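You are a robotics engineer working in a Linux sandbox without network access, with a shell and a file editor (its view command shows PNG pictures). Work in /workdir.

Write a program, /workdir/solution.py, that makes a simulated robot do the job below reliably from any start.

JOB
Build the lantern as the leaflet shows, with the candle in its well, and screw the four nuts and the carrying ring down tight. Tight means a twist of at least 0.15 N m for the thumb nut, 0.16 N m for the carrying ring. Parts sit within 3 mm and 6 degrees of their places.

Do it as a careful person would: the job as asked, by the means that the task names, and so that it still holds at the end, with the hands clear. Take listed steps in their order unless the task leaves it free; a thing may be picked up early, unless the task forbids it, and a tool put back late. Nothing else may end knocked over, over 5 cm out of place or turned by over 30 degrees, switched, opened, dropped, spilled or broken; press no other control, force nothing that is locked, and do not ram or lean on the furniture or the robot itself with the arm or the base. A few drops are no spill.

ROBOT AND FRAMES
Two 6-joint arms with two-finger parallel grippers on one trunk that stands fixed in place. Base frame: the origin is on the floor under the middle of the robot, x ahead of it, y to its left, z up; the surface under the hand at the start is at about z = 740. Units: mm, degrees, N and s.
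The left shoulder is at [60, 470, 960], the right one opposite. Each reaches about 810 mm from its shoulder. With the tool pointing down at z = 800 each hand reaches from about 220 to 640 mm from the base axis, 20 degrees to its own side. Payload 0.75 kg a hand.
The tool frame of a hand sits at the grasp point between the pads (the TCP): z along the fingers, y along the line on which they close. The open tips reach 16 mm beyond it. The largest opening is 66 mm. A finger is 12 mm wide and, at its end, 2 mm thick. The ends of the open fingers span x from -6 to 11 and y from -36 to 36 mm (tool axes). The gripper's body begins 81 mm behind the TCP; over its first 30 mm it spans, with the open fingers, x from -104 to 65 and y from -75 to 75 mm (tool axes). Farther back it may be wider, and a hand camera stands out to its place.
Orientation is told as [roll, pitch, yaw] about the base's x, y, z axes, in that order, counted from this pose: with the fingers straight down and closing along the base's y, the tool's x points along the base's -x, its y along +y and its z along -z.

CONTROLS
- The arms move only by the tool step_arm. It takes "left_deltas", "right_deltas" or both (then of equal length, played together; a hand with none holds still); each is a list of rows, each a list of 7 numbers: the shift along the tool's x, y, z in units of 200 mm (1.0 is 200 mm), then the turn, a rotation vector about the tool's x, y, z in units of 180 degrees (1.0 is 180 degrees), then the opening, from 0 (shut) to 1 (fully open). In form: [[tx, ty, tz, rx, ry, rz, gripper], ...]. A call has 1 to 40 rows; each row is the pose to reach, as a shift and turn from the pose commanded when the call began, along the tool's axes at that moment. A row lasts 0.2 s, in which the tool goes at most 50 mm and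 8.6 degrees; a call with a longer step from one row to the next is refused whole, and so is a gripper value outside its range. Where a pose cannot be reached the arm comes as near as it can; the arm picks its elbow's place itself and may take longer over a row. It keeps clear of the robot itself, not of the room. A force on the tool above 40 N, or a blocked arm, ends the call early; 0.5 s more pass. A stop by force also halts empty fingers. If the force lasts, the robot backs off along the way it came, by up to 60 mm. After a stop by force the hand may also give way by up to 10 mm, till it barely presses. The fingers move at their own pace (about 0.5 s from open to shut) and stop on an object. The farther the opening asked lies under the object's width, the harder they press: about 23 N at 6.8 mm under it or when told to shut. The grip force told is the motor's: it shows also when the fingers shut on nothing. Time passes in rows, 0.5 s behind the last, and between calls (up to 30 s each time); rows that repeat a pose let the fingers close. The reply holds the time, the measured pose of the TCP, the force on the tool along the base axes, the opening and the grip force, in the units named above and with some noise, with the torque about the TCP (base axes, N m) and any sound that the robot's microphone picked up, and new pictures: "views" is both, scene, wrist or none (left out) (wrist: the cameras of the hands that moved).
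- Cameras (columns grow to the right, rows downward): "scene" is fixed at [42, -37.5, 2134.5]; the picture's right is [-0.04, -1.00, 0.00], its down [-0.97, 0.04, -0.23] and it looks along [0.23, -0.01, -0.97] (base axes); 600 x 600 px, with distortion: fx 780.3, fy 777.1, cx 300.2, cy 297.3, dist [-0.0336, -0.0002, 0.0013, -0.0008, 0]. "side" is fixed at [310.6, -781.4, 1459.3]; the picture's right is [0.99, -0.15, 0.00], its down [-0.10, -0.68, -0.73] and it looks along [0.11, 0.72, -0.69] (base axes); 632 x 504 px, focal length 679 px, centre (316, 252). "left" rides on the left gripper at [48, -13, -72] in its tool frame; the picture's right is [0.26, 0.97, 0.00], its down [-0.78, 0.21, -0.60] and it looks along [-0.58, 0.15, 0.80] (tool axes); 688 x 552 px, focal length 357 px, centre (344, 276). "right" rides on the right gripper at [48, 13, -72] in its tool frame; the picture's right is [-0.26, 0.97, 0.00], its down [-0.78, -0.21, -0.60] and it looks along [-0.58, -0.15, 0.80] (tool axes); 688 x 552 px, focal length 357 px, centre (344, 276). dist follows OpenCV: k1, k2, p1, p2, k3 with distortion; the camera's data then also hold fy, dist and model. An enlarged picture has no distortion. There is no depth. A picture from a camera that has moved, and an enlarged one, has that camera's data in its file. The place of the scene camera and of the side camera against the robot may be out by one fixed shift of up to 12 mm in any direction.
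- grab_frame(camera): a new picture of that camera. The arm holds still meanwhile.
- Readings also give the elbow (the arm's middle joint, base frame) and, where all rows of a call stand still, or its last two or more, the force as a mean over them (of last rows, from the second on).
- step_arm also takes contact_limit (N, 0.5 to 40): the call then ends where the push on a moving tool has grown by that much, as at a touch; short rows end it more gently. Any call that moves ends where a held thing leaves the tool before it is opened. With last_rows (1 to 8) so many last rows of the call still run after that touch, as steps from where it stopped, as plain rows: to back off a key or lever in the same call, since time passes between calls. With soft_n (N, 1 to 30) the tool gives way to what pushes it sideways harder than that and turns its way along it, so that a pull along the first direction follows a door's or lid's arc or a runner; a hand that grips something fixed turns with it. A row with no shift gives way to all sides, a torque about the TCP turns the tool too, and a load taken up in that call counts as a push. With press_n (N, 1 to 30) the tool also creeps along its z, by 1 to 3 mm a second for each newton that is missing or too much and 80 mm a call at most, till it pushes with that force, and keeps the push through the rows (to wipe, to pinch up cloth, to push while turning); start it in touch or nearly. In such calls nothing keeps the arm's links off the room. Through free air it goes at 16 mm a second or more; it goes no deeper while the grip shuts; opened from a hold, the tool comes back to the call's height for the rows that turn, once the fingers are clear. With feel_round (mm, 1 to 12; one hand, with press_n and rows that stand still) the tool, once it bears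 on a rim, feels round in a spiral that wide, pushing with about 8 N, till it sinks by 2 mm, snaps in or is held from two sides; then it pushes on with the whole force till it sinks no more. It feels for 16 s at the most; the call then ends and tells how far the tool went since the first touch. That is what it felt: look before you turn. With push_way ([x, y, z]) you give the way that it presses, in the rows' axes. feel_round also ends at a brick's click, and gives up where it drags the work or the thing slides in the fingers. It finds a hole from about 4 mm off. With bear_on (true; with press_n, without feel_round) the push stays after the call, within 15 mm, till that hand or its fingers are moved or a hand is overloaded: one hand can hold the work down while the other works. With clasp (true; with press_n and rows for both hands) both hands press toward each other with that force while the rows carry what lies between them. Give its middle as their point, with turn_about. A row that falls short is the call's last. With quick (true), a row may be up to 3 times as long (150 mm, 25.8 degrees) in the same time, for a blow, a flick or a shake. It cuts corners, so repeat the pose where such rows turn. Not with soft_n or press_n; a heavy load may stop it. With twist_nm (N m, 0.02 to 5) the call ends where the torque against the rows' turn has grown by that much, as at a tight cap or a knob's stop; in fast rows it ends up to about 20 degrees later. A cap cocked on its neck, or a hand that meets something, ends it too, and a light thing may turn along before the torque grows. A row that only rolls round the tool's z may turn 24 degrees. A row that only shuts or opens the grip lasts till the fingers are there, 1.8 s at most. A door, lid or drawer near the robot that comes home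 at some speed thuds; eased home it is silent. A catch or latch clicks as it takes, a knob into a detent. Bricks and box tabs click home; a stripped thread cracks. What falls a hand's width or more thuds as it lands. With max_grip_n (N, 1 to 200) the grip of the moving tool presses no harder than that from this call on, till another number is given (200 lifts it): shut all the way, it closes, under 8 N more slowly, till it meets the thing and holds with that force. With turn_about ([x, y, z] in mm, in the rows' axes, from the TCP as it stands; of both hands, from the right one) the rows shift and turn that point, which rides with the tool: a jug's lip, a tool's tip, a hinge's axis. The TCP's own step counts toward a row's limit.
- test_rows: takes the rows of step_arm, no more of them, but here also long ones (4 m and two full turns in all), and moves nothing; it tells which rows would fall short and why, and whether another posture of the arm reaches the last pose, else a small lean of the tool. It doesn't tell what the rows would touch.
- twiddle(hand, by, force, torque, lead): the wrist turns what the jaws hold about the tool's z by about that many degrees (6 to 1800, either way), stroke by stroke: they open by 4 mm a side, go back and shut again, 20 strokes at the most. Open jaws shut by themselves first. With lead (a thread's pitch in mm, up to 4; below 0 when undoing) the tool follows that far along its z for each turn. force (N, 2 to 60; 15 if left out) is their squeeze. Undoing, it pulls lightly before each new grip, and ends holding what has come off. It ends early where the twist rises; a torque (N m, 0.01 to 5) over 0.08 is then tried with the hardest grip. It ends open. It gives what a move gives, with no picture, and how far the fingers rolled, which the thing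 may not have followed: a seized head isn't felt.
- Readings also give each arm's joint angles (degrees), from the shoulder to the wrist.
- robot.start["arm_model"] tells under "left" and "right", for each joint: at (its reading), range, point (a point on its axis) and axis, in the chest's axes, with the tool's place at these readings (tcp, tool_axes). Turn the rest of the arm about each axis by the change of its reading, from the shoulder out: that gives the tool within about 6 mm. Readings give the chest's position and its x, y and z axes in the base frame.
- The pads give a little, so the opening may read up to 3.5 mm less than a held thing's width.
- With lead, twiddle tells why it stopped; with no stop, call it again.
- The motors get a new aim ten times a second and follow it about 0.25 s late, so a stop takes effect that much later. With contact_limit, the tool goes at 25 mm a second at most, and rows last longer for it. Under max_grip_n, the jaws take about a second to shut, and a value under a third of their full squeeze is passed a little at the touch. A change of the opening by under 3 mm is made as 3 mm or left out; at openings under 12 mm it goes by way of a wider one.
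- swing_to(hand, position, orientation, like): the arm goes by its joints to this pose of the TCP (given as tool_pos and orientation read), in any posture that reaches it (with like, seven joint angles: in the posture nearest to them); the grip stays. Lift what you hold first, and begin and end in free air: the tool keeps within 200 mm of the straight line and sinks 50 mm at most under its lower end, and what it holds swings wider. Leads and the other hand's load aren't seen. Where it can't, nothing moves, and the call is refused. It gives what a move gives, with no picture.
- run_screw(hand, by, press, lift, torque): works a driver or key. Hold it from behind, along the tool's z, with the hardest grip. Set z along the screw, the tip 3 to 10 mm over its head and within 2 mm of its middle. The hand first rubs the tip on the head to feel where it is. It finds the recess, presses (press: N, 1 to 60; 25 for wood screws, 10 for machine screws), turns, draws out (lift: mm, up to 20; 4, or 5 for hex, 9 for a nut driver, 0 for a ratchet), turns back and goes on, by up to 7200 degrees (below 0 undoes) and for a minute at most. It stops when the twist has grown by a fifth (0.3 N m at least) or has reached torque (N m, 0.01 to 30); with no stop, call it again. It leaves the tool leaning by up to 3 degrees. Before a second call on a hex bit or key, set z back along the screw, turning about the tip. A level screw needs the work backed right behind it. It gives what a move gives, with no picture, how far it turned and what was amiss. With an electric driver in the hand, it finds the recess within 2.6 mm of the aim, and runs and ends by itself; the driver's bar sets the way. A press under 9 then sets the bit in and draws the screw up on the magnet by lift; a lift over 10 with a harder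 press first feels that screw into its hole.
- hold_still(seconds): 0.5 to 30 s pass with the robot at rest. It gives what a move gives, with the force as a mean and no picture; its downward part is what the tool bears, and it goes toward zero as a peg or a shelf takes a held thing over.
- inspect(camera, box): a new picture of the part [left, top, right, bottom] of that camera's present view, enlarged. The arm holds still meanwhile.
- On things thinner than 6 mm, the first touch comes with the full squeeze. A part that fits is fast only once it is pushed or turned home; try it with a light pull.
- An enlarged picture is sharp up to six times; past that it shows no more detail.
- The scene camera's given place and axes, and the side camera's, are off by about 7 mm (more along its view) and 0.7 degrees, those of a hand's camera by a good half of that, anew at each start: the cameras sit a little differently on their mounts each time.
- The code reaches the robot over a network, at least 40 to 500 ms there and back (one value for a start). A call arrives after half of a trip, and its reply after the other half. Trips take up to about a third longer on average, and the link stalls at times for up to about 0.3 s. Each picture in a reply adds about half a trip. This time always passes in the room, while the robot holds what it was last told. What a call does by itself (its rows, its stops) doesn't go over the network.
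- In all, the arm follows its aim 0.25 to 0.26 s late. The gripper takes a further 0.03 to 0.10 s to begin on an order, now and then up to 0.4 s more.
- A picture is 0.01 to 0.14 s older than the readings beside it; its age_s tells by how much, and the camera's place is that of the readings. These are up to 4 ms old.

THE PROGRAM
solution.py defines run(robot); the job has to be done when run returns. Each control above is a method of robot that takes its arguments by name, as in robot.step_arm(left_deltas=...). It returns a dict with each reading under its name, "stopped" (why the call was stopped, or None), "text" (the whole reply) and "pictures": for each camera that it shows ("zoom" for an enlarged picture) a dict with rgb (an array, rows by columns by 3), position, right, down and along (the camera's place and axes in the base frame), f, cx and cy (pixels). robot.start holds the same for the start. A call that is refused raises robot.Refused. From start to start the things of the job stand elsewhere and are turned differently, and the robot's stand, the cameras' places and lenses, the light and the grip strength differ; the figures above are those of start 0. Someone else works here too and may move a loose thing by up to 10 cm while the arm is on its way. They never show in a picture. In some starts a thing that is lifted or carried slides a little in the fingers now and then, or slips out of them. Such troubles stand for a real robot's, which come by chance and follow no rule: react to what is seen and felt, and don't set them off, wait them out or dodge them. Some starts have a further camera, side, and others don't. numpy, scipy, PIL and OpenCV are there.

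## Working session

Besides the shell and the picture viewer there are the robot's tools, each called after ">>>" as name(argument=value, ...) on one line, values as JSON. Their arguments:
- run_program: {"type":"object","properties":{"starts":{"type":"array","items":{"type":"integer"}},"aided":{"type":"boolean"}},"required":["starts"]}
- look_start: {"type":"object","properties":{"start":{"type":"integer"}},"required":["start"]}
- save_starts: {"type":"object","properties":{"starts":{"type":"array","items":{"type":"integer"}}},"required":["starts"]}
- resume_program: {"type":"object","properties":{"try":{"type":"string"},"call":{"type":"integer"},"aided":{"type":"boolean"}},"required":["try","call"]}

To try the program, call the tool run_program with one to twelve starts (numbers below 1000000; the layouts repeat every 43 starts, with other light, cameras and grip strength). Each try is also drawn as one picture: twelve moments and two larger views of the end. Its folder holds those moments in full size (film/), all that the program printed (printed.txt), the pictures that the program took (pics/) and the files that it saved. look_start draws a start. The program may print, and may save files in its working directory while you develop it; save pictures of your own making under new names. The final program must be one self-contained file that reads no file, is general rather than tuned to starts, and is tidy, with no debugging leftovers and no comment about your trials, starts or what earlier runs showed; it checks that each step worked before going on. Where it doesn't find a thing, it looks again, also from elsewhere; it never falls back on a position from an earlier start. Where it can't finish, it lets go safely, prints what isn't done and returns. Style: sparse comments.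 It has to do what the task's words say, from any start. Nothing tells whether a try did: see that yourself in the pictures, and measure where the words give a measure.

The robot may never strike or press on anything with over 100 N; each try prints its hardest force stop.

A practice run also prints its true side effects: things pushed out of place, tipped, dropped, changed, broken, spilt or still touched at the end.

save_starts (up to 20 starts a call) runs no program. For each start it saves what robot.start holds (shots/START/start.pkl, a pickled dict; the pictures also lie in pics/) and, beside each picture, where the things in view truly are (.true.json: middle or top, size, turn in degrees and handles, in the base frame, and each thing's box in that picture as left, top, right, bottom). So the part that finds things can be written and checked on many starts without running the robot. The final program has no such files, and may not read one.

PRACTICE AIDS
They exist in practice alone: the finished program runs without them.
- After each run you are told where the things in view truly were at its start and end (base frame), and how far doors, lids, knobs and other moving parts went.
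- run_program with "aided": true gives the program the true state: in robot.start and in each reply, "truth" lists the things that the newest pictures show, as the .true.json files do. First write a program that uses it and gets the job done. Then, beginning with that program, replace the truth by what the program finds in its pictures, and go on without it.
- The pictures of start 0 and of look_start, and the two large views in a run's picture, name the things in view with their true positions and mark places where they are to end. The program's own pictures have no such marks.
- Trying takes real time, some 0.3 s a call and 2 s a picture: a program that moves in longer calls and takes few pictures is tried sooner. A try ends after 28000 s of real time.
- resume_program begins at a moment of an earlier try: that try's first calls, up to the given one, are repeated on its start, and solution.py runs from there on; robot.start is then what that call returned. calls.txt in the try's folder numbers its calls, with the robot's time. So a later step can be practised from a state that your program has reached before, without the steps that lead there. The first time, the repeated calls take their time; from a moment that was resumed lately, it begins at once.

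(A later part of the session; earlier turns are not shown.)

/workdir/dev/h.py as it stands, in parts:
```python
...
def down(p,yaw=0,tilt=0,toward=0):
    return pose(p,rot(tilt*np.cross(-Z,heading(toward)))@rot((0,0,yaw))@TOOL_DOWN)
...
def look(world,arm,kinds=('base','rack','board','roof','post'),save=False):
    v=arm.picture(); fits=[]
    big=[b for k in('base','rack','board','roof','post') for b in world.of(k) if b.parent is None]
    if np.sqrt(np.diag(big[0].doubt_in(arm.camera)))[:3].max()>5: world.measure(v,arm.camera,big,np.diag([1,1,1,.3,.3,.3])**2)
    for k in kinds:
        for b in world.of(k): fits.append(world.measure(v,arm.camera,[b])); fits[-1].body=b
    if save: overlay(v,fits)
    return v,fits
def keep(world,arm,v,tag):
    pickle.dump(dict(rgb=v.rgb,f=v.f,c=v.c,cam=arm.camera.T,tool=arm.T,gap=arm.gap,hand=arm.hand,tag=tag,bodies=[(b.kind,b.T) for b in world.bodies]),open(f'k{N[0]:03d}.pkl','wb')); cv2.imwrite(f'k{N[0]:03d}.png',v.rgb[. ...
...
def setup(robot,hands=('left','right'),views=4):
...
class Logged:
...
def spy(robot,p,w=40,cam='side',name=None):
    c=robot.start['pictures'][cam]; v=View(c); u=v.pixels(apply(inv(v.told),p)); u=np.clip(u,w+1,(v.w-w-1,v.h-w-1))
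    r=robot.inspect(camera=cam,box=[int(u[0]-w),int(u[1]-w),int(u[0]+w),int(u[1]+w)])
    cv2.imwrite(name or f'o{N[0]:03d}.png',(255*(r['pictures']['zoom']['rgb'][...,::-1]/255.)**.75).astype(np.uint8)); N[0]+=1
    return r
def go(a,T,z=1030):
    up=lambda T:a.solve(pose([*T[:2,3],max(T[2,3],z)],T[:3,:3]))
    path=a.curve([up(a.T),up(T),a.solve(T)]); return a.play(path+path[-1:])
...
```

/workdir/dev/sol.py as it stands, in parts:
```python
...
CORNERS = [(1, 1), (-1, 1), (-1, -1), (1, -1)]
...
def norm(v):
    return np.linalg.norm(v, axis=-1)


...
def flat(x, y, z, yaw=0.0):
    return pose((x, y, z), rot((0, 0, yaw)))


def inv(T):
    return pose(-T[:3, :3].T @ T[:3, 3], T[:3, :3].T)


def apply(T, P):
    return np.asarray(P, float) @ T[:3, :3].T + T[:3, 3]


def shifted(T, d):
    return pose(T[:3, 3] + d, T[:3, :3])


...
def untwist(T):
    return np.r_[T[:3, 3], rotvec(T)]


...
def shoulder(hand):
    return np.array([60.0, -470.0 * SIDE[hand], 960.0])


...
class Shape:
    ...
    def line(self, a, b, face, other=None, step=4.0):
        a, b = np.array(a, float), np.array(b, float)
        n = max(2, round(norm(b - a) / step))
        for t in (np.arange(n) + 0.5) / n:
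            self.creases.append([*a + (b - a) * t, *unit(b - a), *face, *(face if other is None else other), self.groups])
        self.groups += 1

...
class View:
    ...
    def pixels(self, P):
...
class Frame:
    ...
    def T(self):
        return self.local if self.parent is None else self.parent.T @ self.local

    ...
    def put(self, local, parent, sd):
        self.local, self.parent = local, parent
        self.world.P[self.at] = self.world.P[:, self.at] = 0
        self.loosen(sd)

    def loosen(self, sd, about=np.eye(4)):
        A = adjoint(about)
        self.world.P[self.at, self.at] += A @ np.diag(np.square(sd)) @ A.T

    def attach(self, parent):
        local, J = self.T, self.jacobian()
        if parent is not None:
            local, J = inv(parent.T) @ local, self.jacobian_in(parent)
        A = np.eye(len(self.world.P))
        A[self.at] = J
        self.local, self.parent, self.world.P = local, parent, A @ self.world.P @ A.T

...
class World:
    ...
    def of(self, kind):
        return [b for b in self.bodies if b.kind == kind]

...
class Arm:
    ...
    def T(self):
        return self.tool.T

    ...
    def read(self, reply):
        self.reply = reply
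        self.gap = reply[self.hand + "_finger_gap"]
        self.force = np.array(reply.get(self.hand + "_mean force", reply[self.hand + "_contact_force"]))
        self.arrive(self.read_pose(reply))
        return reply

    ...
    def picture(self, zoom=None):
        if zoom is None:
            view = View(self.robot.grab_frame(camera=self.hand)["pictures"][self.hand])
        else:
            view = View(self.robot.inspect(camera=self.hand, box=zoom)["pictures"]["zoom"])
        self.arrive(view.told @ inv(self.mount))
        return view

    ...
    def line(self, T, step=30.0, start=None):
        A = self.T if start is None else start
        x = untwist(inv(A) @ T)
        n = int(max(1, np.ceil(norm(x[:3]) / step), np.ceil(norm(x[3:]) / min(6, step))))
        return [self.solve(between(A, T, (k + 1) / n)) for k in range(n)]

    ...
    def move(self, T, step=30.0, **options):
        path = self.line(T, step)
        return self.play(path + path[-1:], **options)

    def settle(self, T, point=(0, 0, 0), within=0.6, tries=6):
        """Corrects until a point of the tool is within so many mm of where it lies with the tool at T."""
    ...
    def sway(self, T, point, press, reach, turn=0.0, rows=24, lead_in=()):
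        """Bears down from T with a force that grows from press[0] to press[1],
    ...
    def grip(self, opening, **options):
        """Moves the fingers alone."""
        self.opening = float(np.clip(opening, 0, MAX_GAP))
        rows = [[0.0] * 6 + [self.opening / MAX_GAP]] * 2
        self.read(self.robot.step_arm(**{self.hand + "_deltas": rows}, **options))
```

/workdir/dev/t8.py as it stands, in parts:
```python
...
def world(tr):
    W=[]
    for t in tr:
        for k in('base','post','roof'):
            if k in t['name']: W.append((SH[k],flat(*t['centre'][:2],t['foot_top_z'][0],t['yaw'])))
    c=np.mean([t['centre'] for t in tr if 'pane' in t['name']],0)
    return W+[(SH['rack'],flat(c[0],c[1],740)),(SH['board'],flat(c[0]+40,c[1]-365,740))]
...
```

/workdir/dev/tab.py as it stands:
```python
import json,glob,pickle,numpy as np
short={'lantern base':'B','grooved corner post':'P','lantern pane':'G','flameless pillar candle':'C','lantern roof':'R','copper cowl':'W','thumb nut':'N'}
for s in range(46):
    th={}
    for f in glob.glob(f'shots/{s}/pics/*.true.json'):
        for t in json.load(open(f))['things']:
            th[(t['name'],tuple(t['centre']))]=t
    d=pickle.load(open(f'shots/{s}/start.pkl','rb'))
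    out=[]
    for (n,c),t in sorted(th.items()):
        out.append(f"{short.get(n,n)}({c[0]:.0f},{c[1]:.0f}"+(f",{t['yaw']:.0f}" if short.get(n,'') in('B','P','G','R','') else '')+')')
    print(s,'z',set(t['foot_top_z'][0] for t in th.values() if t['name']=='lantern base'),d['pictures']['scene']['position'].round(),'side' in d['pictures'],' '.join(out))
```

```bash
cd /workdir; cat dev/src/50_arm.py dev/h.py; cat dev/build.sh; cat solution.py
```

```text
# ---------------------------------------------------------------- the arms

FRICTION = np.array([0.15, 0.65, 0.3, 0.15, 0.2, 0.2])
STIFFNESS = np.array([43, 265, 227, 78, 37, 10.4])
LOWEST = np.array([-150, -95, 22, -110, 12, -165])
HIGHEST = np.array([150, 66, 170, 110, 121, 165])
FLEX = np.array([0.3, 0.3, 0.3, 0.06, 0.06, 0.06])


def between(A, B, t):
    return pose(A[:3, 3] + t * (B[:3, 3] - A[:3, 3]), A[:3, :3] @ rot(t * rotvec(inv(A) @ B)))


class Arm:
    def __init__(self, robot, world, hand):
        self.robot, self.world, self.hand = robot, world, hand
        read = self.read_pose(robot.start)
        self.mount = inv(read) @ View(robot.start["pictures"][hand]).told
        self.joints = Joints(world, hand, inverse(hand, read))
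        self.tool = Frame(world, np.eye(4), self.joints, FLEX)
        self.camera = Frame(world, self.mount, self.tool, (3, 3, 3, 0.4, 0.4, 0.4))
        self.aim = self.q.copy()
        self.read(robot.start)
        self.opening = self.gap
        world.arms[hand] = self

    @property
    def q(self):
        return self.joints.q

    @property
    def T(self):
        return self.tool.T

    @property
    def held(self):
        return next((b for b in self.world.bodies if b.parent is self.tool), None)

    def read_pose(self, reply):
        turn = Rotation.from_euler("xyz", reply[self.hand + "_orientation"], degrees=True)
        return pose(reply[self.hand + "_tool_pos"], turn.as_matrix() @ TOOL_DOWN)

    def read(self, reply):
        self.reply = reply
        self.gap = reply[self.hand + "_finger_gap"]
        self.force = np.array(reply.get(self.hand + "_mean force", reply[self.hand + "_contact_force"]))
        self.arrive(self.read_pose(reply))
        return reply

    def arrive(self, read):
        q = inverse(self.hand, read, self.q)
        keep, at = np.exp(-norm(q - self.q) / 40), self.tool.at
        self.world.P[at] *= keep
        self.world.P[:, at] *= keep
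        self.tool.loosen(FLEX * np.sqrt(1 - keep ** 2))
        self.tool.local = twist(keep * untwist(self.tool.local))
        self.joints.q = q
        self.joints.correct(0)

    def picture(self, zoom=None):
        if zoom is None:
            view = View(self.robot.grab_frame(camera=self.hand)["pictures"][self.hand])
        else:
            view = View(self.robot.inspect(camera=self.hand, box=zoom)["pictures"]["zoom"])
        self.arrive(view.told @ inv(self.mount))
        return view

    def fingers(self, T=None):
        T = self.T if T is None else T
        return [(T @ pose(side * self.gap / 2 * Y), solid) for side, solid in FINGERS.items()]

    def solids(self):
        points = chain(self.hand, self.q + self.joints.offsets)[2]
        limbs = []
        for a, b in (points[1:3], points[2:4]):
            z = unit(b - a)
            y = unit(np.cross(Z, z))
            limbs.append((pose(a, np.array([np.cross(y, z), y, z]).T), LIMB))
        return self.fingers() + [(self.T, s) for s in PALM + [LENS]] + limbs

    def solve(self, T):
        """The readings at which the tool truly has the pose T."""
        nominal = shifted(inv(self.joints.parent.T) @ T @ inv(self.tool.local), shoulder(self.hand))
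        return inverse(self.hand, nominal) - self.joints.offsets

    def pose_at(self, q):
        flange = shifted(forward(self.hand, q + self.joints.offsets), -shoulder(self.hand))
        return self.joints.parent.T @ flange @ self.tool.local

    def play(self, path, opening=None, free=True, **options):
        """Follows a path of joint readings, leading each joint by its friction. Returns why it stopped, if it did."""
        if opening is not None:
            self.opening = float(np.clip(opening, 0, MAX_GAP))
        path = list(path)
        while path:
            start = before = self.q
            lead, aims = self.aim - self.q, [self.aim]
            while path and len(aims) < 36:
                lead = np.clip(lead + 4 * (path[0] - before), -FRICTION, FRICTION)
                before = path.pop(0)
                x = untwist(inv(forward(self.hand, aims[-1])) @ forward(self.hand, before + lead))
                aims += list(np.linspace(aims[-1], before + lead, 2 + int(max(norm(x[:3]) / 46, norm(x[3:]) / 8)))[1:])
            back, aims = inv(forward(self.hand, self.aim)), aims[1:41]
            steps = [untwist(back @ forward(self.hand, q)) for q in aims]
            rows = [[*map(float, x / (200, 200, 200, 180, 180, 180)), self.opening / MAX_GAP] for x in steps]
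            reply = self.read(self.robot.step_arm(**{self.hand + "_deltas": rows}, **options))
            if reply["stopped"] or "press_n" in options:
                self.aim = self.q.copy()
                return reply["stopped"]
            self.aim = aims[-1]
            if free:
                lag = self.aim - self.q
                stuck = lag - np.clip(lag, -1.3 * FRICTION, 1.3 * FRICTION)
                self.aim = self.aim - np.where(abs(self.q - start) > 0.15, 0.7 * (lag - lead), stuck)
        return None

    def line(self, T, step=30.0, start=None):
        A = self.T if start is None else start
        x = untwist(inv(A) @ T)
        n = int(max(1, np.ceil(norm(x[:3]) / step), np.ceil(norm(x[3:]) / min(6, step))))
        return [self.solve(between(A, T, (k + 1) / n)) for k in range(n)]

    def curve(self, corners, step=38.0):
        """Rows along straight pieces in joint space, eased at both ends."""
        qs = np.vstack([np.linspace(a, b, 25)[1:] for a, b in zip([self.q] + corners, corners)])
        qs = np.vstack([self.q, qs])
        poses = [forward(self.hand, q) for q in qs]
        steps = np.array([untwist(inv(A) @ B) for A, B in zip(poses, poses[1:])])
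        effort = np.max([norm(steps[:, :3]) / step, norm(steps[:, 3:]) / 7.2, abs(np.diff(qs, axis=0)).max(1) / 14], 0)
        effort = np.r_[0, np.cumsum(effort + 1e-9)]
        pace = np.ones(int(np.ceil(effort[-1])) + 1)
        pace[[0, -1]] = 0.5
        marks = np.cumsum(pace) / pace.sum() * effort[-1]
        return list(np.array([np.interp(marks, effort, q) for q in qs.T]).T)

    def move(self, T, step=30.0, **options):
        path = self.line(T, step)
        return self.play(path + path[-1:], **options)

    def settle(self, T, point=(0, 0, 0), within=0.6, tries=6):
        """Corrects until a point of the tool is within so many mm of where it lies with the tool at T."""
        for _ in range(tries):
            miss = apply(T, point) - apply(self.T, point)
            if norm(miss * (1, 1, 0.6)) < within and norm(rotvec(inv(self.T) @ T)) < 0.3 + within / 2:
                return True
            if self.move(T):
                break
        return False

    def sway(self, T, point, press, reach, turn=0.0, rows=24, lead_in=()):
        """Bears down from T with a force that grows from press[0] to press[1],
        while a point of the tool sways by reach in all directions and turns by turn."""
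        q = self.solve(T)
        _, axes, pivots = chain(self.hand, q + self.joints.offsets)
        J = np.cross(axes, apply(T, point) - pivots) / 1000
        give = np.degrees(J / STIFFNESS[:, None])
        soft = give[:, :2] * np.array([1, 0, 0, 1, 1, 1])[:, None]
        soft = soft @ np.linalg.inv(1000 * np.radians(J[:, :2].T @ soft))
        sink = -give[:, 2] + 0.5 * soft @ (1000 * np.radians(J[:, :2].T @ give[:, 2]))
        about = pose(apply(T, point))
        spin = self.solve(about @ flat(0, 0, 0, 1) @ inv(about) @ T) - q
        path, phase = list(lead_in), rng.uniform(0, 360)
        for k in range(1, rows + 1):
            force, size = (np.interp(k, (1, rows), x) for x in (press, reach))
            side = size * np.sin(k * np.pi / 3) * heading(phase + 11 * k)[:2]
            path.append(q + force * sink + soft @ side + turn * np.sin(k * np.pi / 4) * spin)
        return self.play(path + path[-1:], free=False)

    def grip(self, opening, **options):
        """Moves the fingers alone."""
        self.opening = float(np.clip(opening, 0, MAX_GAP))
        rows = [[0.0] * 6 + [self.opening / MAX_GAP]] * 2
        self.read(self.robot.step_arm(**{self.hand + "_deltas": rows}, **options))
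# dev harness
import sys,pickle,json; sys.path.insert(0,'/workdir/dev')
from sol import *
import sol
np.set_printoptions(precision=2,suppress=True,linewidth=170)
KIND={'lantern base':'base','grooved corner post':'post','lantern pane':'pane','flameless pillar candle':'candle','lantern roof':'roof','copper cowl':'cowl','thumb nut':'nut'}
def from_truth(world,truth):
    for t in truth:
        k=KIND.get(t['name'])
        if k: world.add(k,flat(*t['centre'][:2],t['foot_top_z'][0],t['yaw']),(1,1,.1 if k not in('post','pane') else .5,.03,.03,1))
    c=np.mean([b.p for b in world.of('pane')],0)
    world.add('rack',flat(c[0],c[1],740),RESTING); world.add('board',flat(c[0]+40,c[1]-365,740),RESTING)
def down(p,yaw=0,tilt=0,toward=0):
    return pose(p,rot(tilt*np.cross(-Z,heading(toward)))@rot((0,0,yaw))@TOOL_DOWN)
def aim_camera(arm,target,dist,toward,slope,v=-0.35):
    """tool pose whose camera sees target at picture height v, from the given direction"""
    ray=heading(toward)*np.cos(np.radians(slope))-Z*np.sin(np.radians(slope))
    best=None
    for roll in range(0,360,15):
        a=arm.camera.local[:3,:3]@unit([0,v,1]); k=np.cross(a,ray); R=rot(ray*roll)@rot(unit(k)*np.degrees(np.arccos(a@ray)))
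        T=pose(target-ray*dist-R@arm.camera.local[:3,3],R); q=arm.solve(T)
        if (q<LOWEST).any() or (q>HIGHEST).any(): continue
        c=T[2,2]*100+abs(q[5])*.1
        if best is None or c<best[0]: best=c,T
N=[0]
def overlay(view,fits,name=None,scale=1):
    im=view.rgb[...,::-1].copy(); im=(255*(im/255.)**.75).astype(np.uint8)
    if scale!=1: im=cv2.resize(im,None,fx=scale,fy=scale,interpolation=cv2.INTER_CUBIC)
    for f in fits:
        for (u,v),h in zip(f.uv,f.hit): cv2.circle(im,(int(((u+.5)*scale-.5)*8),int(((v+.5)*scale-.5)*8)),6,((0,255,0) if f.good else (255,200,0)) if h else (0,0,255),-1,cv2.LINE_AA,3)
    cv2.imwrite(name or f'o{N[0]:03d}.png',im); N[0]+=1
def look(world,arm,kinds=('base','rack','board','roof','post'),save=False):
    v=arm.picture(); fits=[]
    big=[b for k in('base','rack','board','roof','post') for b in world.of(k) if b.parent is None]
    if np.sqrt(np.diag(big[0].doubt_in(arm.camera)))[:3].max()>5: world.measure(v,arm.camera,big,np.diag([1,1,1,.3,.3,.3])**2)
    for k in kinds:
        for b in world.of(k): fits.append(world.measure(v,arm.camera,[b])); fits[-1].body=b
    if save: overlay(v,fits)
    return v,fits
def keep(world,arm,v,tag):
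    pickle.dump(dict(rgb=v.rgb,f=v.f,c=v.c,cam=arm.camera.T,tool=arm.T,gap=arm.gap,hand=arm.hand,tag=tag,bodies=[(b.kind,b.T) for b in world.bodies]),open(f'k{N[0]:03d}.pkl','wb')); cv2.imwrite(f'k{N[0]:03d}.png',v.rgb[...,::-1]); N[0]+=1
PARK=np.array([-70,-35,110,0,95,-50.])
def setup(robot,hands=('left','right'),views=4):
    world=World(); A={h:Arm(robot,world,h) for h in('left','right')}
    for a in A.values(): a.play(a.curve([a.solve(shifted(a.T,60*Z)),PARK]))
    from_truth(world,robot.grab_frame(camera='scene')['truth'])
    base=world.of('base')[0]
    for h in hands:
        a=A[h]; to=np.degrees(np.arctan2(*(base.p-shoulder(h))[1::-1]))
        for k,(yaw,tilt,r) in enumerate(((0,0,380),(70,25,430),(-100,20,450),(20,-15,400))[:views]):
            T=down(shoulder(h)+heading(to)*r+Z*90,to+yaw,tilt,to)
            a.play(a.curve([a.solve(T)])); v,f=look(world,a)
            print(h,[(x.body.kind,round(x.share,2)) for x in f if x.count>20],np.sqrt(np.diag(base.doubt_in(a.tool))))
        print(h,a.joints.offsets,untwist(inv(a.mount)@a.camera.local))
        if h!=hands[-1]: a.play(a.curve([PARK]))
    return world,A

USUAL=('time_s','left_','right_','chest','left joints','right joints')
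class Logged:
    def __init__(s,robot):
        s.r=robot; s.start=robot.start; s.Refused=robot.Refused; s.f=open('log.txt','w'); s.n=0; s.t0=time.time()
    def note(s,*a): print(*a,file=s.f,flush=True)
    def __getattr__(s,name):
        def call(**k):
            s.n+=1
            h='left' if 'left_deltas' in k or k.get('hand')=='left' else 'right'
            rows=k.get(h+'_deltas'); o={a:b for a,b in k.items() if 'deltas' not in a}
            head=f"#{s.n} [{time.time()-s.t0:.0f}] {name.replace('step_arm',h[0].upper())} {o or ''}"
            if rows: head+=f" {len(rows)}r {np.round(np.array(rows[-1])*[200,200,200,180,180,180,66],1).tolist()}"
            try: r=getattr(s.r,name)(**k)
            except Exception as e: s.note(head,'REFUSED',e); raise
            if h+'_tool_pos' in r:
                head+=f" -> t{r['time_s']} {r[h+'_tool_pos']} {r[h+'_orientation']} F{r.get(h+'_mean force',r[h+'_contact_force'])} M{r[h+'_moment']} gap {r[h+'_finger_gap']} g{r[h+'_grip_force']}"
                ex=[l for l in r['text'].split('\n') if not l.startswith(USUAL)]
                if ex: head+='\n      ! '+' | '.join(ex)
            s.note(head); return r
        return call
def spy(robot,p,w=40,cam='side',name=None):
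    c=robot.start['pictures'][cam]; v=View(c); u=v.pixels(apply(inv(v.told),p)); u=np.clip(u,w+1,(v.w-w-1,v.h-w-1))
    r=robot.inspect(camera=cam,box=[int(u[0]-w),int(u[1]-w),int(u[0]+w),int(u[1]+w)])
    cv2.imwrite(name or f'o{N[0]:03d}.png',(255*(r['pictures']['zoom']['rgb'][...,::-1]/255.)**.75).astype(np.uint8)); N[0]+=1
    return r
def go(a,T,z=1030):
    up=lambda T:a.solve(pose([*T[:2,3],max(T[2,3],z)],T[:3,:3]))
    path=a.curve([up(a.T),up(T),a.solve(T)]); return a.play(path+path[-1:])
def err(a,b,target): return untwist(inv(target)@b.T)
def rows(l,g): return [[*map(float,np.array(x,float)/(200,200,200,180,180,180)),g/66] for x in l]
def spy0(robot,p,w=40,cam='side',st=0):
    c=pickle.load(open(f'/workdir/shots/{st}/start.pkl','rb'))['pictures'][cam]; v=View(c); u=v.pixels(apply(inv(v.told),p)); u=np.clip(u,w+1,(v.w-w-1,v.h-w-1))
    r=robot.inspect(camera=cam,box=[int(u[0]-w),int(u[1]-w),int(u[0]+w),int(u[1]+w)])
    cv2.imwrite(f'o{N[0]:03d}.png',(255*(r['pictures']['zoom']['rgb'][...,::-1]/255.)**.75).astype(np.uint8)); N[0]+=1
    return r
#!/bin/bash
cat /workdir/dev/src/*.py > /workdir/dev/sol.py
import sys; sys.path.insert(0,'/workdir/dev')
from h import *
def run(robot):
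    robot=Logged(robot); world,A=setup(robot,('right',)); a=A['right']; L=robot.note
    base=world.of('base')[0]
    post=min(world.of('post'),key=lambda b:norm(b.p-shoulder('right')))
    k=min(range(4),key=lambda k:norm(apply(base.T,(*(50*np.array(CORNERS[k])),0))-shoulder('right')))
    seat=flat(*(50*np.array(CORNERS[k])),19,180+90*k)
    best=None
    for yaw in (0,90,180,270):
        G=down((0,0,75),yaw); c=max(abs(a.solve(post.T@G)[5]),abs(a.solve(base.T@seat@G)[5]))
        if best is None or c<best[0]: best=c,G
    G=best[1]; a.opening=40
    go(a,shifted(post.T@G,70*Z),1000); v,f=look(world,a)
    a.move(post.T@G,step=20); a.settle(post.T@G,within=1.2)
    a.grip(0); post.attach(a.tool); post.loosen((2,2,.5,1.5,1.5,3)); before=post.local
    a.move(shifted(a.T,40*Z)); v,f=look(world,a,save=True)
    target=lambda h:base.T@seat@pose(Z*(138+h))@inv(post.local)
    go(a,target(12),1000)
    def see(save=False):
        post.loosen((.7,.7,.7,1,1,.5),pose((0,0,62))); base.loosen((1,1,0,0,0,1)); v,f=look(world,a,('base','board','post'),save)
        if not all(x.good for x in f if x.body in(base,post)): L('BAD',[(x.body.kind,x.share) for x in f]); overlay(v,f)
    see(True); foot=post.local[:3,3]
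    for i in range(4):
        a.settle(target(3),foot,1.2,3)
        a.sway(target(0),foot,(1,4),(2,5),rows=12,lead_in=a.line(target(0),1.5)); L('ROD',err(a,post,base.T@seat))
        if err(a,post,base.T@seat)[2]<135.5: break
    a.move(target(-126),step=12,contact_limit=10,free=False); see(True)
    for i in range(20):
        mode=i%5; foot=post.local[:3,3]; T=target(-133); lead=a.line(T,2)
        if mode==0: a.sway(T,foot,(3,3),(0,0),0,rows=3,lead_in=lead)
        if mode==1: a.sway(T,foot,(0,3),(3,6),0,rows=18,lead_in=lead)
        if mode==2: a.sway(T,foot,(0,3),(3,6),1.5,rows=18,lead_in=lead)
        if mode==3: a.sway(T,foot,(2,5),(8,14),1,rows=18,lead_in=lead)
        if mode==4:
            a.play(lead+lead[-1:],free=False); a.grip(25); a.sway(a.T,(0,0,0),(0,0),(5,5),0,rows=12); a.move(T); a.grip(0); post.loosen((1,1,3,1,1,1))
        see(); e=err(a,post,base.T@seat); L('SOCKET',mode,e,base.p,'slip',untwist(inv(before)@post.local))
        if i<5: spy(robot,post.p,20)
        a.move(target(-126),step=6)
```

View /workdir/start0/pics/000_side.png

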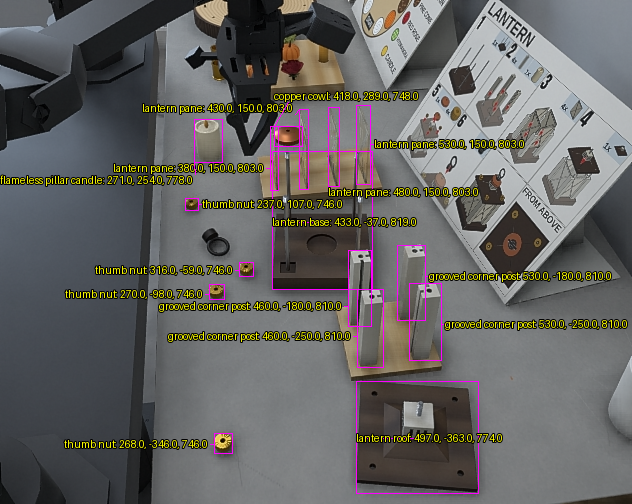

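View /workdir/start0/pics/000_scene.png

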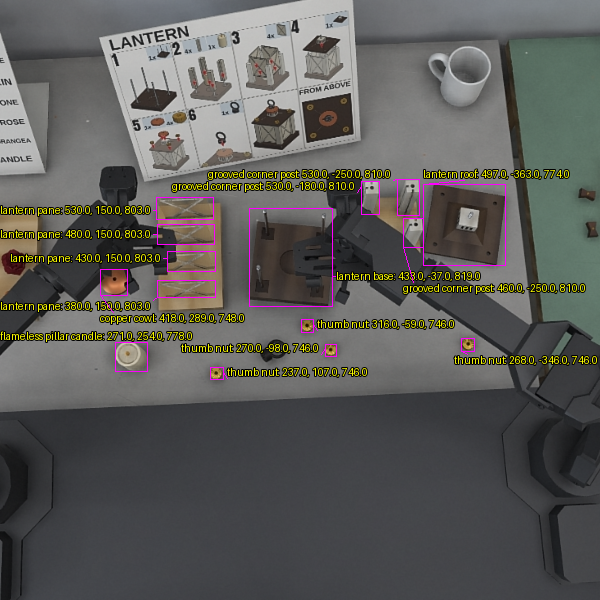

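```bash
cd /workdir; python3 dev/tab.py 2>&1 | head -60; ls view | head -50; head -c 2500 runs/019_start0/log.txt
```

```text
0 z {740.0} [  42.  -38. 2134.] True W(418,289) C(271,254) P(460,-250,0) P(460,-180,-90) P(530,-250,90) P(530,-180,0) B(433,-37,172) G(380,150,-90) G(430,150,-90) G(480,150,-90) G(530,150,-90) R(497,-363,167) N(237,107) N(268,-346) N(270,-98) N(316,-59)
1 z {740.0} [ 466.   77. 2130.] True W(260,235) C(367,300) P(460,-250,0) P(460,-180,-90) P(530,-250,90) P(530,-180,0) B(417,-21,-111) G(380,150,-90) G(430,150,-90) G(480,150,-90) G(530,150,-90) R(432,-372,-177) N(278,-255) N(381,-242) N(557,-329) N(598,-301)
2 z {740.0} [ 710.   17. 1794.] True W(268,-239) C(480,264) P(460,-250,0) P(460,-180,-90) P(530,-250,90) P(530,-180,0) B(407,-23,-85) G(380,150,-90) G(430,150,-90) G(480,150,-90) G(530,150,-90) R(596,-392,-174) N(237,-17) N(293,-116) N(335,-176) N(547,25)
3 z {740.0} [  52.  310. 2088.] True W(582,-10) C(567,306) P(460,-250,0) P(460,-180,-90) P(530,-250,90) P(530,-180,0) B(456,-52,7) G(380,150,-90) G(430,150,-90) G(480,150,-90) G(530,150,-90) R(563,-374,81) N(359,-173) N(370,-244) N(428,60) N(590,-131)
4 z {740.0} [ -21.   17. 2117.] True W(501,366) C(325,113) P(510,-200,0) P(510,-130,-90) P(580,-200,90) P(580,-130,0) B(471,46,-103) G(430,200,-90) G(480,200,-90) G(530,200,-90) G(580,200,-90) R(546,-322,169) N(292,-141) N(357,-293) N(357,-91) N(588,-12)
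5 z {740.0} [ -52.  224. 2050.] True W(239,-92) C(241,231) P(410,-250,0) P(410,-180,-90) P(480,-250,90) P(480,-180,0) B(402,-39,145) G(330,150,-90) G(380,150,-90) G(430,150,-90) G(480,150,-90) R(263,-372,113) N(342,-247) N(428,-324) N(556,-246) N(588,-340)
6 z {740.0} [ 514.  -63. 1935.] True W(312,367) C(310,91) P(510,-200,0) P(510,-130,-90) P(580,-200,90) P(580,-130,0) B(492,23,-141) G(430,200,-90) G(480,200,-90) G(530,200,-90) G(580,200,-90) R(400,-300,-88) N(272,-221) N(276,-77) N(335,-111) N(648,-85)
7 z {740.0} [ 260.  278. 1739.] True W(389,287) C(647,124) P(560,-150,0) P(560,-80,-90) P(630,-150,90) P(630,-80,0) B(471,101,14) G(480,250,-90) G(530,250,-90) G(580,250,-90) G(630,250,-90) R(672,-277,-91) N(399,-177) N(446,-235) N(571,-240) N(601,51)
8 z {740.0} [  72. -404. 2080.] True W(555,312) C(468,354) P(510,-200,0) P(510,-130,-90) P(580,-200,90) P(580,-130,0) B(424,20,-84) G(430,200,-90) G(480,200,-90) G(530,200,-90) G(580,200,-90) R(521,-323,-84) N(304,87) N(360,-375) N(389,-203) N(578,85)
9 z {740.0} [ 130. -408. 2076.] True W(269,416) C(269,225) P(460,-150,0) P(460,-80,-90) P(530,-150,90) P(530,-80,0) B(379,97,178) G(380,250,-90) G(430,250,-90) G(480,250,-90) G(530,250,-90) R(350,-294,36) N(303,-140) N(493,82) N(539,134) N(548,-229)
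10 z {740.0} [ 142.  -90. 1825.] True W(245,-59) C(406,109) P(460,-450,0) P(460,-380,-90) P(530,-450,90) P(530,-380,0) B(358,-222,94) G(380,-50,-90) G(430,-50,-90) G(480,-50,-90) G(530,-50,-90) R(543,-574,176) N(227,-177) N(279,-391) N(316,-452) N(534,-260)
11 z {740.0} [ 158.  854. 1268.] True W(492,342) C(554,-16) P(460,-250,0) P(460,-180,-90) P(530,-250,90) P(530,-180,0) B(367,-11,-147) G(380,150,-90) G(430,150,-90) G(480,150,-90) G(530,150,-90) R(571,-379,-95) N(230,-266) N(231,-132) N(357,-309) N(588,-133)
12 z {740.0} [ 291.  312. 2176.] True W(246,108) C(388,375) P(460,-250,0) P(460,-180,-90) P(530,-250,90) P(530,-180,0) B(386,-39,-32) G(380,150,-90) G(430,150,-90) G(480,150,-90) G(530,150,-90) R(568,-393,-81) N(228,-145) N(287,-240) N(535,-19) N(553,30)
13 z {740.0} [ 491. -178. 1817.] True W(344,-52) C(285,260) P(460,-300,0) P(460,-230,-90) P(530,-300,90) P(530,-230,0) B(491,-41,-7) G(380,100,-90) G(430,100,-90) G(480,100,-90) G(530,100,-90) R(435,-428,-88) N(233,-344) N(502,-154) N(586,-211) N(643,-344)
14 z {740.0} [ 246.  -64. 1780.] True W(527,401) C(368,162) P(510,-150,0) P(510,-80,-90) P(580,-150,90) P(580,-80,0) B(545,80,-85) G(430,250,-90) G(480,250,-90) G(530,250,-90) G(580,250,-90) R(402,-198,-80) N(281,104) N(299,177) N(319,56) N(414,48)
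15 z {740.0} [ 204. -358. 1884.] True W(546,74) C(521,311) P(510,-200,0) P(510,-130,-90) P(580,-200,90) P(580,-130,0) B(389,38,133) G(430,200,-90) G(480,200,-90) G(530,200,-90) G(580,200,-90) R(469,-329,-89) N(275,-289) N(400,-130) N(592,-299) N(648,-180)
16 z {740.0} [  86. -224. 2084.] True W(445,318) C(540,354) P(460,-200,0) P(460,-130,-90) P(530,-200,90) P(530,-130,0) B(392,17,-117) G(380,200,-90) G(430,200,-90) G(480,200,-90) G(530,200,-90) R(413,-299,91) N(224,-67) N(361,-185) N(537,22) N(652,-288)
17 z {740.0} [-105.  -57. 2153.] True W(547,333) C(287,222) P(510,-250,0) P(510,-180,-90) P(580,-250,90) P(580,-180,0) B(451,-12,31) G(430,150,-90) G(480,150,-90) G(530,150,-90) G(580,150,-90) R(566,-368,154) N(281,-369) N(296,-45) N(367,-187) N(583,-2)
18 z {740.0} [ 166. -210. 1799.] True W(559,204) C(255,24) P(410,-300,0) P(410,-230,-90) P(480,-300,90) P(480,-230,0) B(428,-60,-158) G(330,100,-90) G(380,100,-90) G(430,100,-90) G(480,100,-90) R(390,-414,-89) N(271,-126) N(274,-207) N(296,-284) N(568,-243)
19 z {740.0} [-220.  361. 1922.] True W(261,131) C(535,254) P(460,-300,0) P(460,-230,-90) P(530,-300,90) P(530,-230,0) B(319,-122,69) G(380,100,-90) G(430,100,-90) G(480,100,-90) G(530,100,-90) R(464,-415,-86) N(260,-369) N(271,35) N(322,13) N(392,-314)
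20 z {740.0} [ 362.   94. 2171.] True W(333,-47) C(327,325) P(460,-250,0) P(460,-180,-90) P(530,-250,90) P(530,-180,0) B(489,-31,-157) G(380,150,-90) G(430,150,-90) G(480,150,-90) G(530,150,-90) R(367,-374,-85) N(231,-20) N(389,-177) N(533,-400) N(609,-274)
21 z {740.0} [ 232. -747. 1385.] True W(347,343) C(300,251) P(510,-200,0) P(510,-130,-90) P(580,-200,90) P(580,-130,0) B(391,-8,0) G(430,200,-90) G(480,200,-90) G(530,200,-90) G(580,200,-90) R(484,-314,-8) N(285,66) N(306,-182) N(510,-24) N(622,87)
22 z {740.0} [ 165. -125. 1777.] True W(246,247) C(346,270) P(460,-250,0) P(460,-180,-90) P(530,-250,90) P(530,-180,0) B(508,-22,103) G(380,150,-90) G(430,150,-90) G(480,150,-90) G(530,150,-90) R(506,-369,177) N(292,-21) N(298,-257) N(348,-157) N(376,-25)
23 z {740.0} [ 410. -262. 2122.] True W(261,-57) C(496,180) P(460,-350,0) P(460,-280,-90) P(530,-350,90) P(530,-280,0) B(412,-119,-90) G(380,50,-90) G(430,50,-90) G(480,50,-90) G(530,50,-90) R(453,-476,171) N(330,-362) N(458,-223) N(559,-136) N(612,-303)
24 z {740.0} [  58.  284. 2061.] True W(326,-22) C(501,305) P(460,-250,0) P(460,-180,-90) P(530,-250,90) P(530,-180,0) B(487,-15,-4) G(380,150,-90) G(430,150,-90) G(480,150,-90) G(530,150,-90) R(427,-356,-170) N(262,-134) N(264,-376) N(337,49) N(561,-322)
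25 z {740.0} [ 162. -403. 1797.] True W(412,288) C(257,171) P(460,-250,0) P(460,-180,-90) P(530,-250,90) P(530,-180,0) B(468,-23,162) G(380,150,-90) G(430,150,-90) G(480,150,-90) G(530,150,-90) R(510,-401,-136) N(272,-15) N(320,-141) N(599,-162) N(620,-229)
26 z {740.0} [ 611.  -79. 1823.] True W(533,263) C(350,374) P(460,-250,0) P(460,-180,-90) P(530,-250,90) P(530,-180,0) B(328,-21,24) G(380,150,-90) G(430,150,-90) G(480,150,-90) G(530,150,-90) R(435,-378,-88) N(232,-283) N(259,-189) N(395,-148) N(494,-72)
27 z {740.0} [ 146.  137. 1778.] True W(265,305) C(270,154) P(460,-150,0) P(460,-80,-90) P(530,-150,90) P(530,-80,0) B(318,-13,54) G(380,250,-90) G(430,250,-90) G(480,250,-90) G(530,250,-90) R(530,-285,91) N(259,-171) N(388,-187) N(406,-254) N(474,-21)
28 z {740.0} [ 212.    7. 1844.] True W(461,261) C(342,102) P(560,-350,0) P(560,-280,-90) P(630,-350,90) P(630,-280,0) B(432,-126,112) G(480,50,-90) G(530,50,-90) G(580,50,-90) G(630,50,-90) R(615,-472,-5) N(333,-272) N(376,-282) N(660,-123) N(680,-169)
29 z {740.0} [ -76. -222. 2108.] True W(568,227) C(383,306) P(510,-300,0) P(510,-230,-90) P(580,-300,90) P(580,-230,0) B(457,-74,-4) G(430,100,-90) G(480,100,-90) G(530,100,-90) G(580,100,-90) R(521,-454,-153) N(314,-159) N(330,-255) N(345,-45) N(409,-253)
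30 z {740.0} [ 546. -496. 2037.] True W(456,272) C(590,17) P(460,-250,0) P(460,-180,-90) P(530,-250,90) P(530,-180,0) B(384,-32,-78) G(380,150,-90) G(430,150,-90) G(480,150,-90) G(530,150,-90) R(397,-372,14) N(292,177) N(326,-222) N(508,-322) N(533,-20)
31 z {740.0} [ 617. -866. 1836.] True W(621,-21) C(402,371) P(510,-250,0) P(510,-180,-90) P(580,-250,90) P(580,-180,0) B(382,-50,117) G(430,150,-90) G(480,150,-90) G(530,150,-90) G(580,150,-90) R(477,-378,-15) N(295,-184) N(364,-376) N(401,-261) N(640,-311)
32 z {740.0} [ 174.   98. 1826.] True W(529,6) C(270,331) P(460,-250,0) P(460,-180,-90) P(530,-250,90) P(530,-180,0) B(323,-62,101) G(380,150,-90) G(430,150,-90) G(480,150,-90) G(530,150,-90) R(383,-367,-94) N(232,-380) N(443,-58) N(457,-6) N(542,-314)
33 z {740.0} [ 695.   52. 2118.] True W(314,-117) C(345,287) P(460,-250,0) P(460,-180,-90) P(530,-250,90) P(530,-180,0) B(455,-38,-152) G(380,150,-90) G(430,150,-90) G(480,150,-90) G(530,150,-90) R(308,-351,-113) N(274,-174) N(284,91) N(320,38) N(590,-272)
34 z {740.0} [ 202.  188. 1736.] True W(328,0) C(254,139) P(460,-250,0) P(460,-180,-90) P(530,-250,90) P(530,-180,0) B(481,-28,78) G(380,150,-90) G(430,150,-90) G(480,150,-90) G(530,150,-90) R(424,-374,-87) N(253,-196) N(260,-127) N(369,-200) N(622,-317)
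35 z {740.0} [  27.  299. 2125.] True W(397,317) C(300,78) P(510,-200,0) P(510,-130,-90) P(580,-200,90) P(580,-130,0) B(487,12,-109) G(430,200,-90) G(480,200,-90) G(530,200,-90) G(580,200,-90) R(587,-324,123) N(273,-10) N(311,-255) N(348,148) N(351,-124)
36 z {740.0} [ 491.  -82. 2183.] True W(258,292) C(364,276) P(460,-250,0) P(460,-180,-90) P(530,-250,90) P(530,-180,0) B(322,-68,-61) G(380,150,-90) G(430,150,-90) G(480,150,-90) G(530,150,-90) R(477,-407,111) N(302,-340) N(453,-33) N(477,32) N(570,-252)
37 z {740.0} [ 134.  120. 1779.] True W(382,303) C(249,-8) P(460,-250,0) P(460,-180,-90) P(530,-250,90) P(530,-180,0) B(512,-22,74) G(380,150,-90) G(430,150,-90) G(480,150,-90) G(530,150,-90) R(426,-373,-96) N(312,-338) N(358,-43) N(390,43) N(659,-314)
38 z {740.0} [ 187. -101. 1833.] True W(266,277) C(503,337) P(460,-250,0) P(460,-180,-90) P(530,-250,90) P(530,-180,0) B(483,-8,-62) G(380,150,-90) G(430,150,-90) G(480,150,-90) G(530,150,-90) R(489,-370,-12) N(260,-118) N(305,85) N(312,22) N(350,-248)
39 z {740.0} [ 112.   -0. 1743.] True W(246,333) C(238,182) P(410,-150,0) P(410,-80,-90) P(480,-150,90) P(480,-80,0) B(467,83,103) G(330,250,-90) G(380,250,-90) G(430,250,-90) G(480,250,-90) R(286,-276,-178) N(184,32) N(217,97) N(245,-131) N(544,-44)
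40 z {740.0} [ 769. -451. 2120.] True W(412,213) C(313,203) P(460,-350,0) P(460,-280,-90) P(530,-350,90) P(530,-280,0) B(492,-115,-9) G(380,50,-90) G(430,50,-90) G(480,50,-90) G(530,50,-90) R(549,-475,39) N(252,-242) N(314,-166) N(335,-33) N(435,-238)
41 z {740.0} [  98.  167. 2041.] True W(418,4) C(598,343) P(560,-200,0) P(560,-130,-90) P(630,-200,90) P(630,-130,0) B(571,5,107) G(480,200,-90) G(530,200,-90) G(580,200,-90) G(630,200,-90) R(433,-312,167) N(456,-192) N(460,-142) N(564,-275) N(645,-281)
42 z {740.0} [ 543.   36. 2153.] True W(275,171) C(433,414) P(460,-200,0) P(460,-130,-90) P(530,-200,90) P(530,-130,0) B(390,2,-94) G(380,200,-90) G(430,200,-90) G(480,200,-90) G(530,200,-90) R(435,-328,-88) N(229,-253) N(286,-335) N(340,120) N(542,80)
43 z {740.0} [  18. -208. 1748.] True W(418,289) C(271,254) P(460,-250,0) P(460,-180,-90) P(530,-250,90) P(530,-180,0) B(433,-37,172) G(380,150,-90) G(430,150,-90) G(480,150,-90) G(530,150,-90) R(497,-363,167) N(237,107) N(268,-346) N(270,-98) N(316,-59)
44 z {740.0} [ 148.   67. 1755.] True W(260,235) C(367,300) P(460,-250,0) P(460,-180,-90) P(530,-250,90) P(530,-180,0) B(417,-21,-111) G(380,150,-90) G(430,150,-90) G(480,150,-90) G(530,150,-90) R(432,-372,-177) N(278,-255) N(381,-242) N(557,-329) N(598,-301)
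45 z {740.0} [ 544.  142. 1822.] True W(268,-239) C(480,264) P(460,-250,0) P(460,-180,-90) P(530,-250,90) P(530,-180,0) B(407,-23,-85) G(380,150,-90) G(430,150,-90) G(480,150,-90) G(530,150,-90) R(596,-392,-174) N(237,-17) N(293,-116) N(335,-176) N(547,25)
a.png
b.png
#1 [0] L  20r [241.3, 456.5, -111.2, -8.1, -5.7, -20.1, 66.0] -> t4.7 [128.4, 658.3, 1116.6] [6.3, -6.7, 19.5] F[1.0, 0.9, 1.4] M[0.04, -0.02, 0.01] gap 66.0 g0.1
#2 [3] R  23r [209.2, -545.8, -85.5, 8.4, -5.7, 20.1, 66.0] -> t9.9 [129.1, -659.4, 1114.9] [-6.2, -6.6, -19.5] F[0.1, -1.5, 1.2] M[0.09, -0.02, -0.01] gap 66.0 g0.2
#3 [5] grab_frame {'camera': 'scene'}
#4 [6] R  18r [-3.4, 516.0, 8.1, -10.1, 1.9, -68.9, 66.0] -> t14.4 [309.4, -184.9, 1043.6] [-0.4, 1.1, 48.9] F[-2.1, -0.7, -0.4] M[-0.07, 0.07, 0.0] gap 66.0 g0.0
#5 [8] grab_frame {'camera': 'right'}
#6 [9] R  12r [-45.8, 1.5, -3.8, 16.8, -22.3, -68.5, 66.0] -> t18.4 [340.0, -145.8, 1041.6] [-23.5, -6.9, 120.2] F[1.2, 2.6, 0.6] M[-0.07, 0.06, 0.0] gap 66.0 g0.0
#7 [11] grab_frame {'camera': 'right'}
#8 [12] R  25r [-9.0, -19.9, 14.2, 2.3, 8.1, 170.7, 66.0] -> t24.5 [353.7, -127.4, 1042.6] [19.6, 2.3, -51.4] F[-2.0, -2.2, -0.3] M[0.0, 0.03, 0.03] gap 66.0 g0.0
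#9 [15] grab_frame {'camera': 'right'}
#10 [16] R  19r [-10.7, -45.1, -19.6, 28.4, 30.7, -116.1, 66.0] -> t29.4 [322.7, -165.4, 1046.6] [2.8, 14.9, 67.9] F[-2.4, -2.8, -0.7] M[0.08, -0.08, -0.02] gap 66.0 g0.1
#11 [18] grab_frame {'camera': 'right'}
#12 [19] R  10r [-12.9, -166.1, 151.7, 6.5, -12.8, -21.0, 40.0] -> t32.3 [459.6, -249.3, 892.0] [-0.7, 1.2, 89.0] F[-0.9, -0.1, 1.1] M[-0.04, 0.07, 0.02] gap 40.0 g0.1
#13 [21] grab_frame {'camera': 'right'}
#14 [21] R  5r [-1.6, 0.8, 68.8, 0.2, 0.1, -0.7, 40.0] -> t34.3 [460.2, -248.1, 823.0] [-1.2, 1.3, 89.8] F[0.0, 0.9, 1.6] M[-0.06, 0.09, 0.02] gap 40.0 g0.1
#15 [23] R  2r [0.0, 0.0, 0.0, 0.0, 0.0, 0.0, 0.0] -> t35.6 [459.9, -248.2, 822.7] [-1.2, 1.3, 89.8] F[0.85, 0.54, 5.89] M[-0.16, 0.2, 0.0] gap 21.2 g22.8
#16 [24] R  3r [-1.6, -4.3, -52.7, 1.4, -0.8, 0.2, 0.0] -> t36.8 [459.6, -248.3, 859.7] [-0.9, 1.5, 89.7] F[1.0, 0.7, -2.8] M[0.01, -0.08, 0.0] gap 21.2 g22.9
#17 [25] grab_frame {'camera': 'right'}
#18 [26] R  12r [-171.0, 83.3, -113.8, -0.7, 0.8, 9.0, 0.0] -> t40.4 [376.1, -72.6, 984.3] [-2.1, 1.0, 80.8] F[-0.5, 0.6, 1.2] M[-0.06, 0.05, 0.01] gap 21.2 g22.5
#19 [29] grab_frame {'camera': 'right'}
#20 [30] R  2r [3.4, -3.4, 3.4, 0.1, -0.6, 0.2, 0.0] -> t41.9 [379.2, -77.4, 973.6] [-1.9, 1.3, 80.3] F[2.3, 2.1, 0.8] M[-0.09, -0.03, -0.03] gap 21.2 g22.8
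#21 [31] R  2r [-3.1, 3.5, 9.0, -0.6, 0.7, -0.5, 0.0] -> t43.0 [377.7, -75.5, 969.2] [-1.6, 1.7, 80.7] F[-1.9, -2.3, -0.6] M[0.0, -0.08, 0.03] gap 21.2 g22.9
#22 [33] R  2r [2.4, -2.4, -11.1, 0.5, -1.2, 0.7, 0.0] -> t44.0 [378.5, -76.2, 
```

```bash
cd /workdir; cat > solution.py <<'E'
import sys; sys.path.insert(0,'/workdir/dev')
from h import *
def run(robot):
    robot=Logged(robot); world,A=setup(robot,('right',)); a=A['right']; L=robot.note
    base=world.of('base')[0]
    def tr(p):
        r=robot.grab_frame(camera='side'); c=[t for t in r['truth'] if t['name']=='thumb nut']; t=min(c,key=lambda t:norm(np.array(t['centre'])-p)); L('TRUE',{k:v for k,v in t.items() if k not in('name','box')}); return t
    k=min(range(4),key=lambda k:norm(apply(base.T,(*(50*np.array(CORNERS[k])),0))-shoulder('right')))
    nut=min(world.of('nut'),key=lambda b:norm(b.p-(268,-346,740)))
    a.opening=45
    go(a,down(nut.p+60*Z,40),900); t=tr(nut.p); nut.put(flat(*t['centre'][:2],740),None,(2,2,.1,.03,.03,1))
    v,f=look(world,a,('nut',),True); keep(world,a,v,'nut')
    u=v.pixels(apply(inv(a.camera.T),nut.p+6*Z)); z=a.picture([int(u[0]-60),int(u[1]-60),int(u[0]+60),int(u[1]+60)]); keep(world,a,z,'nut')
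    a.move(down(nut.p+19*Z,40),step=15); a.settle(down(nut.p+19*Z,40),within=1.2)
    a.grip(0); nut.attach(a.tool); nut.loosen((2,2,.5,1.5,1.5,.1))
    a.move(shifted(a.T,40*Z)); v,f=look(world,a,('nut',),True); keep(world,a,v,'nut'); L('in hand',untwist(nut.local))
    seat=flat(*(50*np.array(CORNERS[k])),157)
    target=lambda h:down(apply(base.T@seat,h*Z)-down((0,0,0),40)[:3,:3]@nut.local[:3,3],40)
    go(a,target(12),960)
    def see(save=True):
        nut.loosen((.5,.5,.5,1,1,.1)); base.loosen((1,1,0,0,0,1)); v,f=look(world,a,('base','board','nut'),save)
        L('rel',untwist(inv(base.T@seat)@nut.T),[(x.body.kind,round(x.share,2)) for x in f if x.count>10])
    see(); foot=nut.local[:3,3]
    a.settle(target(3),foot,1.2,3); see()
    a.sway(target(0),foot,(1,4),(2,5),rows=12,lead_in=a.line(target(0),1.5)); see(); spy(robot,nut.p,20); tr(nut.p)
    for i in range(3):
        a.read(robot.twiddle(hand='right',by=360,lead=1.0,torque=0.2)); spy(robot,nut.p,20); tr(nut.p)
E
```

```text
(no output)
```

>>> run_program(starts=[0], aided=true)

```text
start 0: the program ran to its end; ended at 139 s after 38 calls; force stops 0; side effects: none; picture: runs/020_start0/film.png
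truly, at the start (base frame, mm): lantern base middle [433.0, -37.0, 819.0], turned 172.0 degrees; grooved corner post middle [460.0, -180.0, 810.0], turned -90.0 degrees; lantern pane middle [380.0, 150.0, 803.0], turned -90.0 degrees; grooved corner post middle [530.0, -180.0, 810.0], turned 0.0 degrees; lantern pane middle [430.0, 150.0, 803.0], turned -90.0 degrees; grooved corner post middle [460.0, -250.0, 810.0], turned 0.0 degrees; lantern pane middle [480.0, 150.0, 803.0], turned -90.0 degrees; grooved corner post middle [530.0, -250.0, 810.0], turned 90.0 degrees; lantern pane middle [530.0, 150.0, 803.0], turned -90.0 degrees; flameless pillar candle middle [271.0, 254.0, 778.0], turned -132.0 degrees; lantern roof middle [497.0, -363.0, 774.0], turned 167.0 degrees; copper cowl middle [418.0, 289.0, 748.0], turned 6.0 degrees; thumb nut middle [316.0, -59.0, 746.0], turned 127.0 degrees; thumb nut middle [268.0, -346.0, 746.0], turned -88.0 degrees; thumb nut middle [237.0, 107.0, 746.0], turned 133.0 degrees; thumb nut middle [270.0, -98.0, 746.0], turned 33.0 degrees
truly, at the end (base frame, mm): lantern base middle [428.0, -44.0, 819.0], turned 171.0 degrees; grooved corner post middle [460.0, -180.0, 810.0], turned -90.0 degrees; lantern pane middle [380.0, 150.0, 803.0], turned -90.0 degrees; grooved corner post middle [530.0, -180.0, 810.0], turned 0.0 degrees; lantern pane middle [430.0, 150.0, 803.0], turned -90.0 degrees; grooved corner post middle [460.0, -250.0, 810.0], turned 0.0 degrees; lantern pane middle [480.0, 150.0, 803.0], turned -90.0 degrees; grooved corner post middle [530.0, -250.0, 810.0], turned 90.0 degrees; lantern pane middle [530.0, 150.0, 803.0], turned -90.0 degrees; flameless pillar candle middle [271.0, 254.0, 778.0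], turned -132.0 degrees; lantern roof middle [497.0, -363.0, 774.0], turned 167.0 degrees; copper cowl middle [418.0, 289.0, 748.0], turned 6.0 degrees; thumb nut middle [316.0, -59.0, 746.0], turned 127.0 degrees; thumb nut middle [371.0, -85.0, 897.0], turned -24.0 degrees; thumb nut middle [237.0, 107.0, 746.0], turned 133.0 degrees; thumb nut middle [270.0, -98.0, 746.0], turned 33.0 degrees
right [('base', 0.93), ('rack', 0.84), ('board', 1.0), ('roof', 0.93), ('post', 0.89), ('post', 0.95), ('post', 0.64)] [4.11 3.99 3.3  0.4  0.39 0.4 ]
right [('base', 0.92), ('rack', 0.87)] [0.8  1.89 2.57 0.22 0.17 0.37]
right [('base', 0.86), ('board', 0.9), ('roof', 0.94), ('post', 0.96), ('post', 0.92), ('post', 0.87), ('post', 0.82)] [0.43 0.42 1.13 0.09 0.13 0.37]
right [('base', 0.9), ('rack', 0.81), ('board', 0.99), ('roof', 0.95), ('post', 0.92), ('post', 0.76)] [1.43 0.94 0.97 0.08 0.11 0.38]
right [-0.56 -0.08 -0.16  1.8   0.28 -1.9 ] [ 1.84  3.91 -3.25 -0.28 -0.   -0.11]
```

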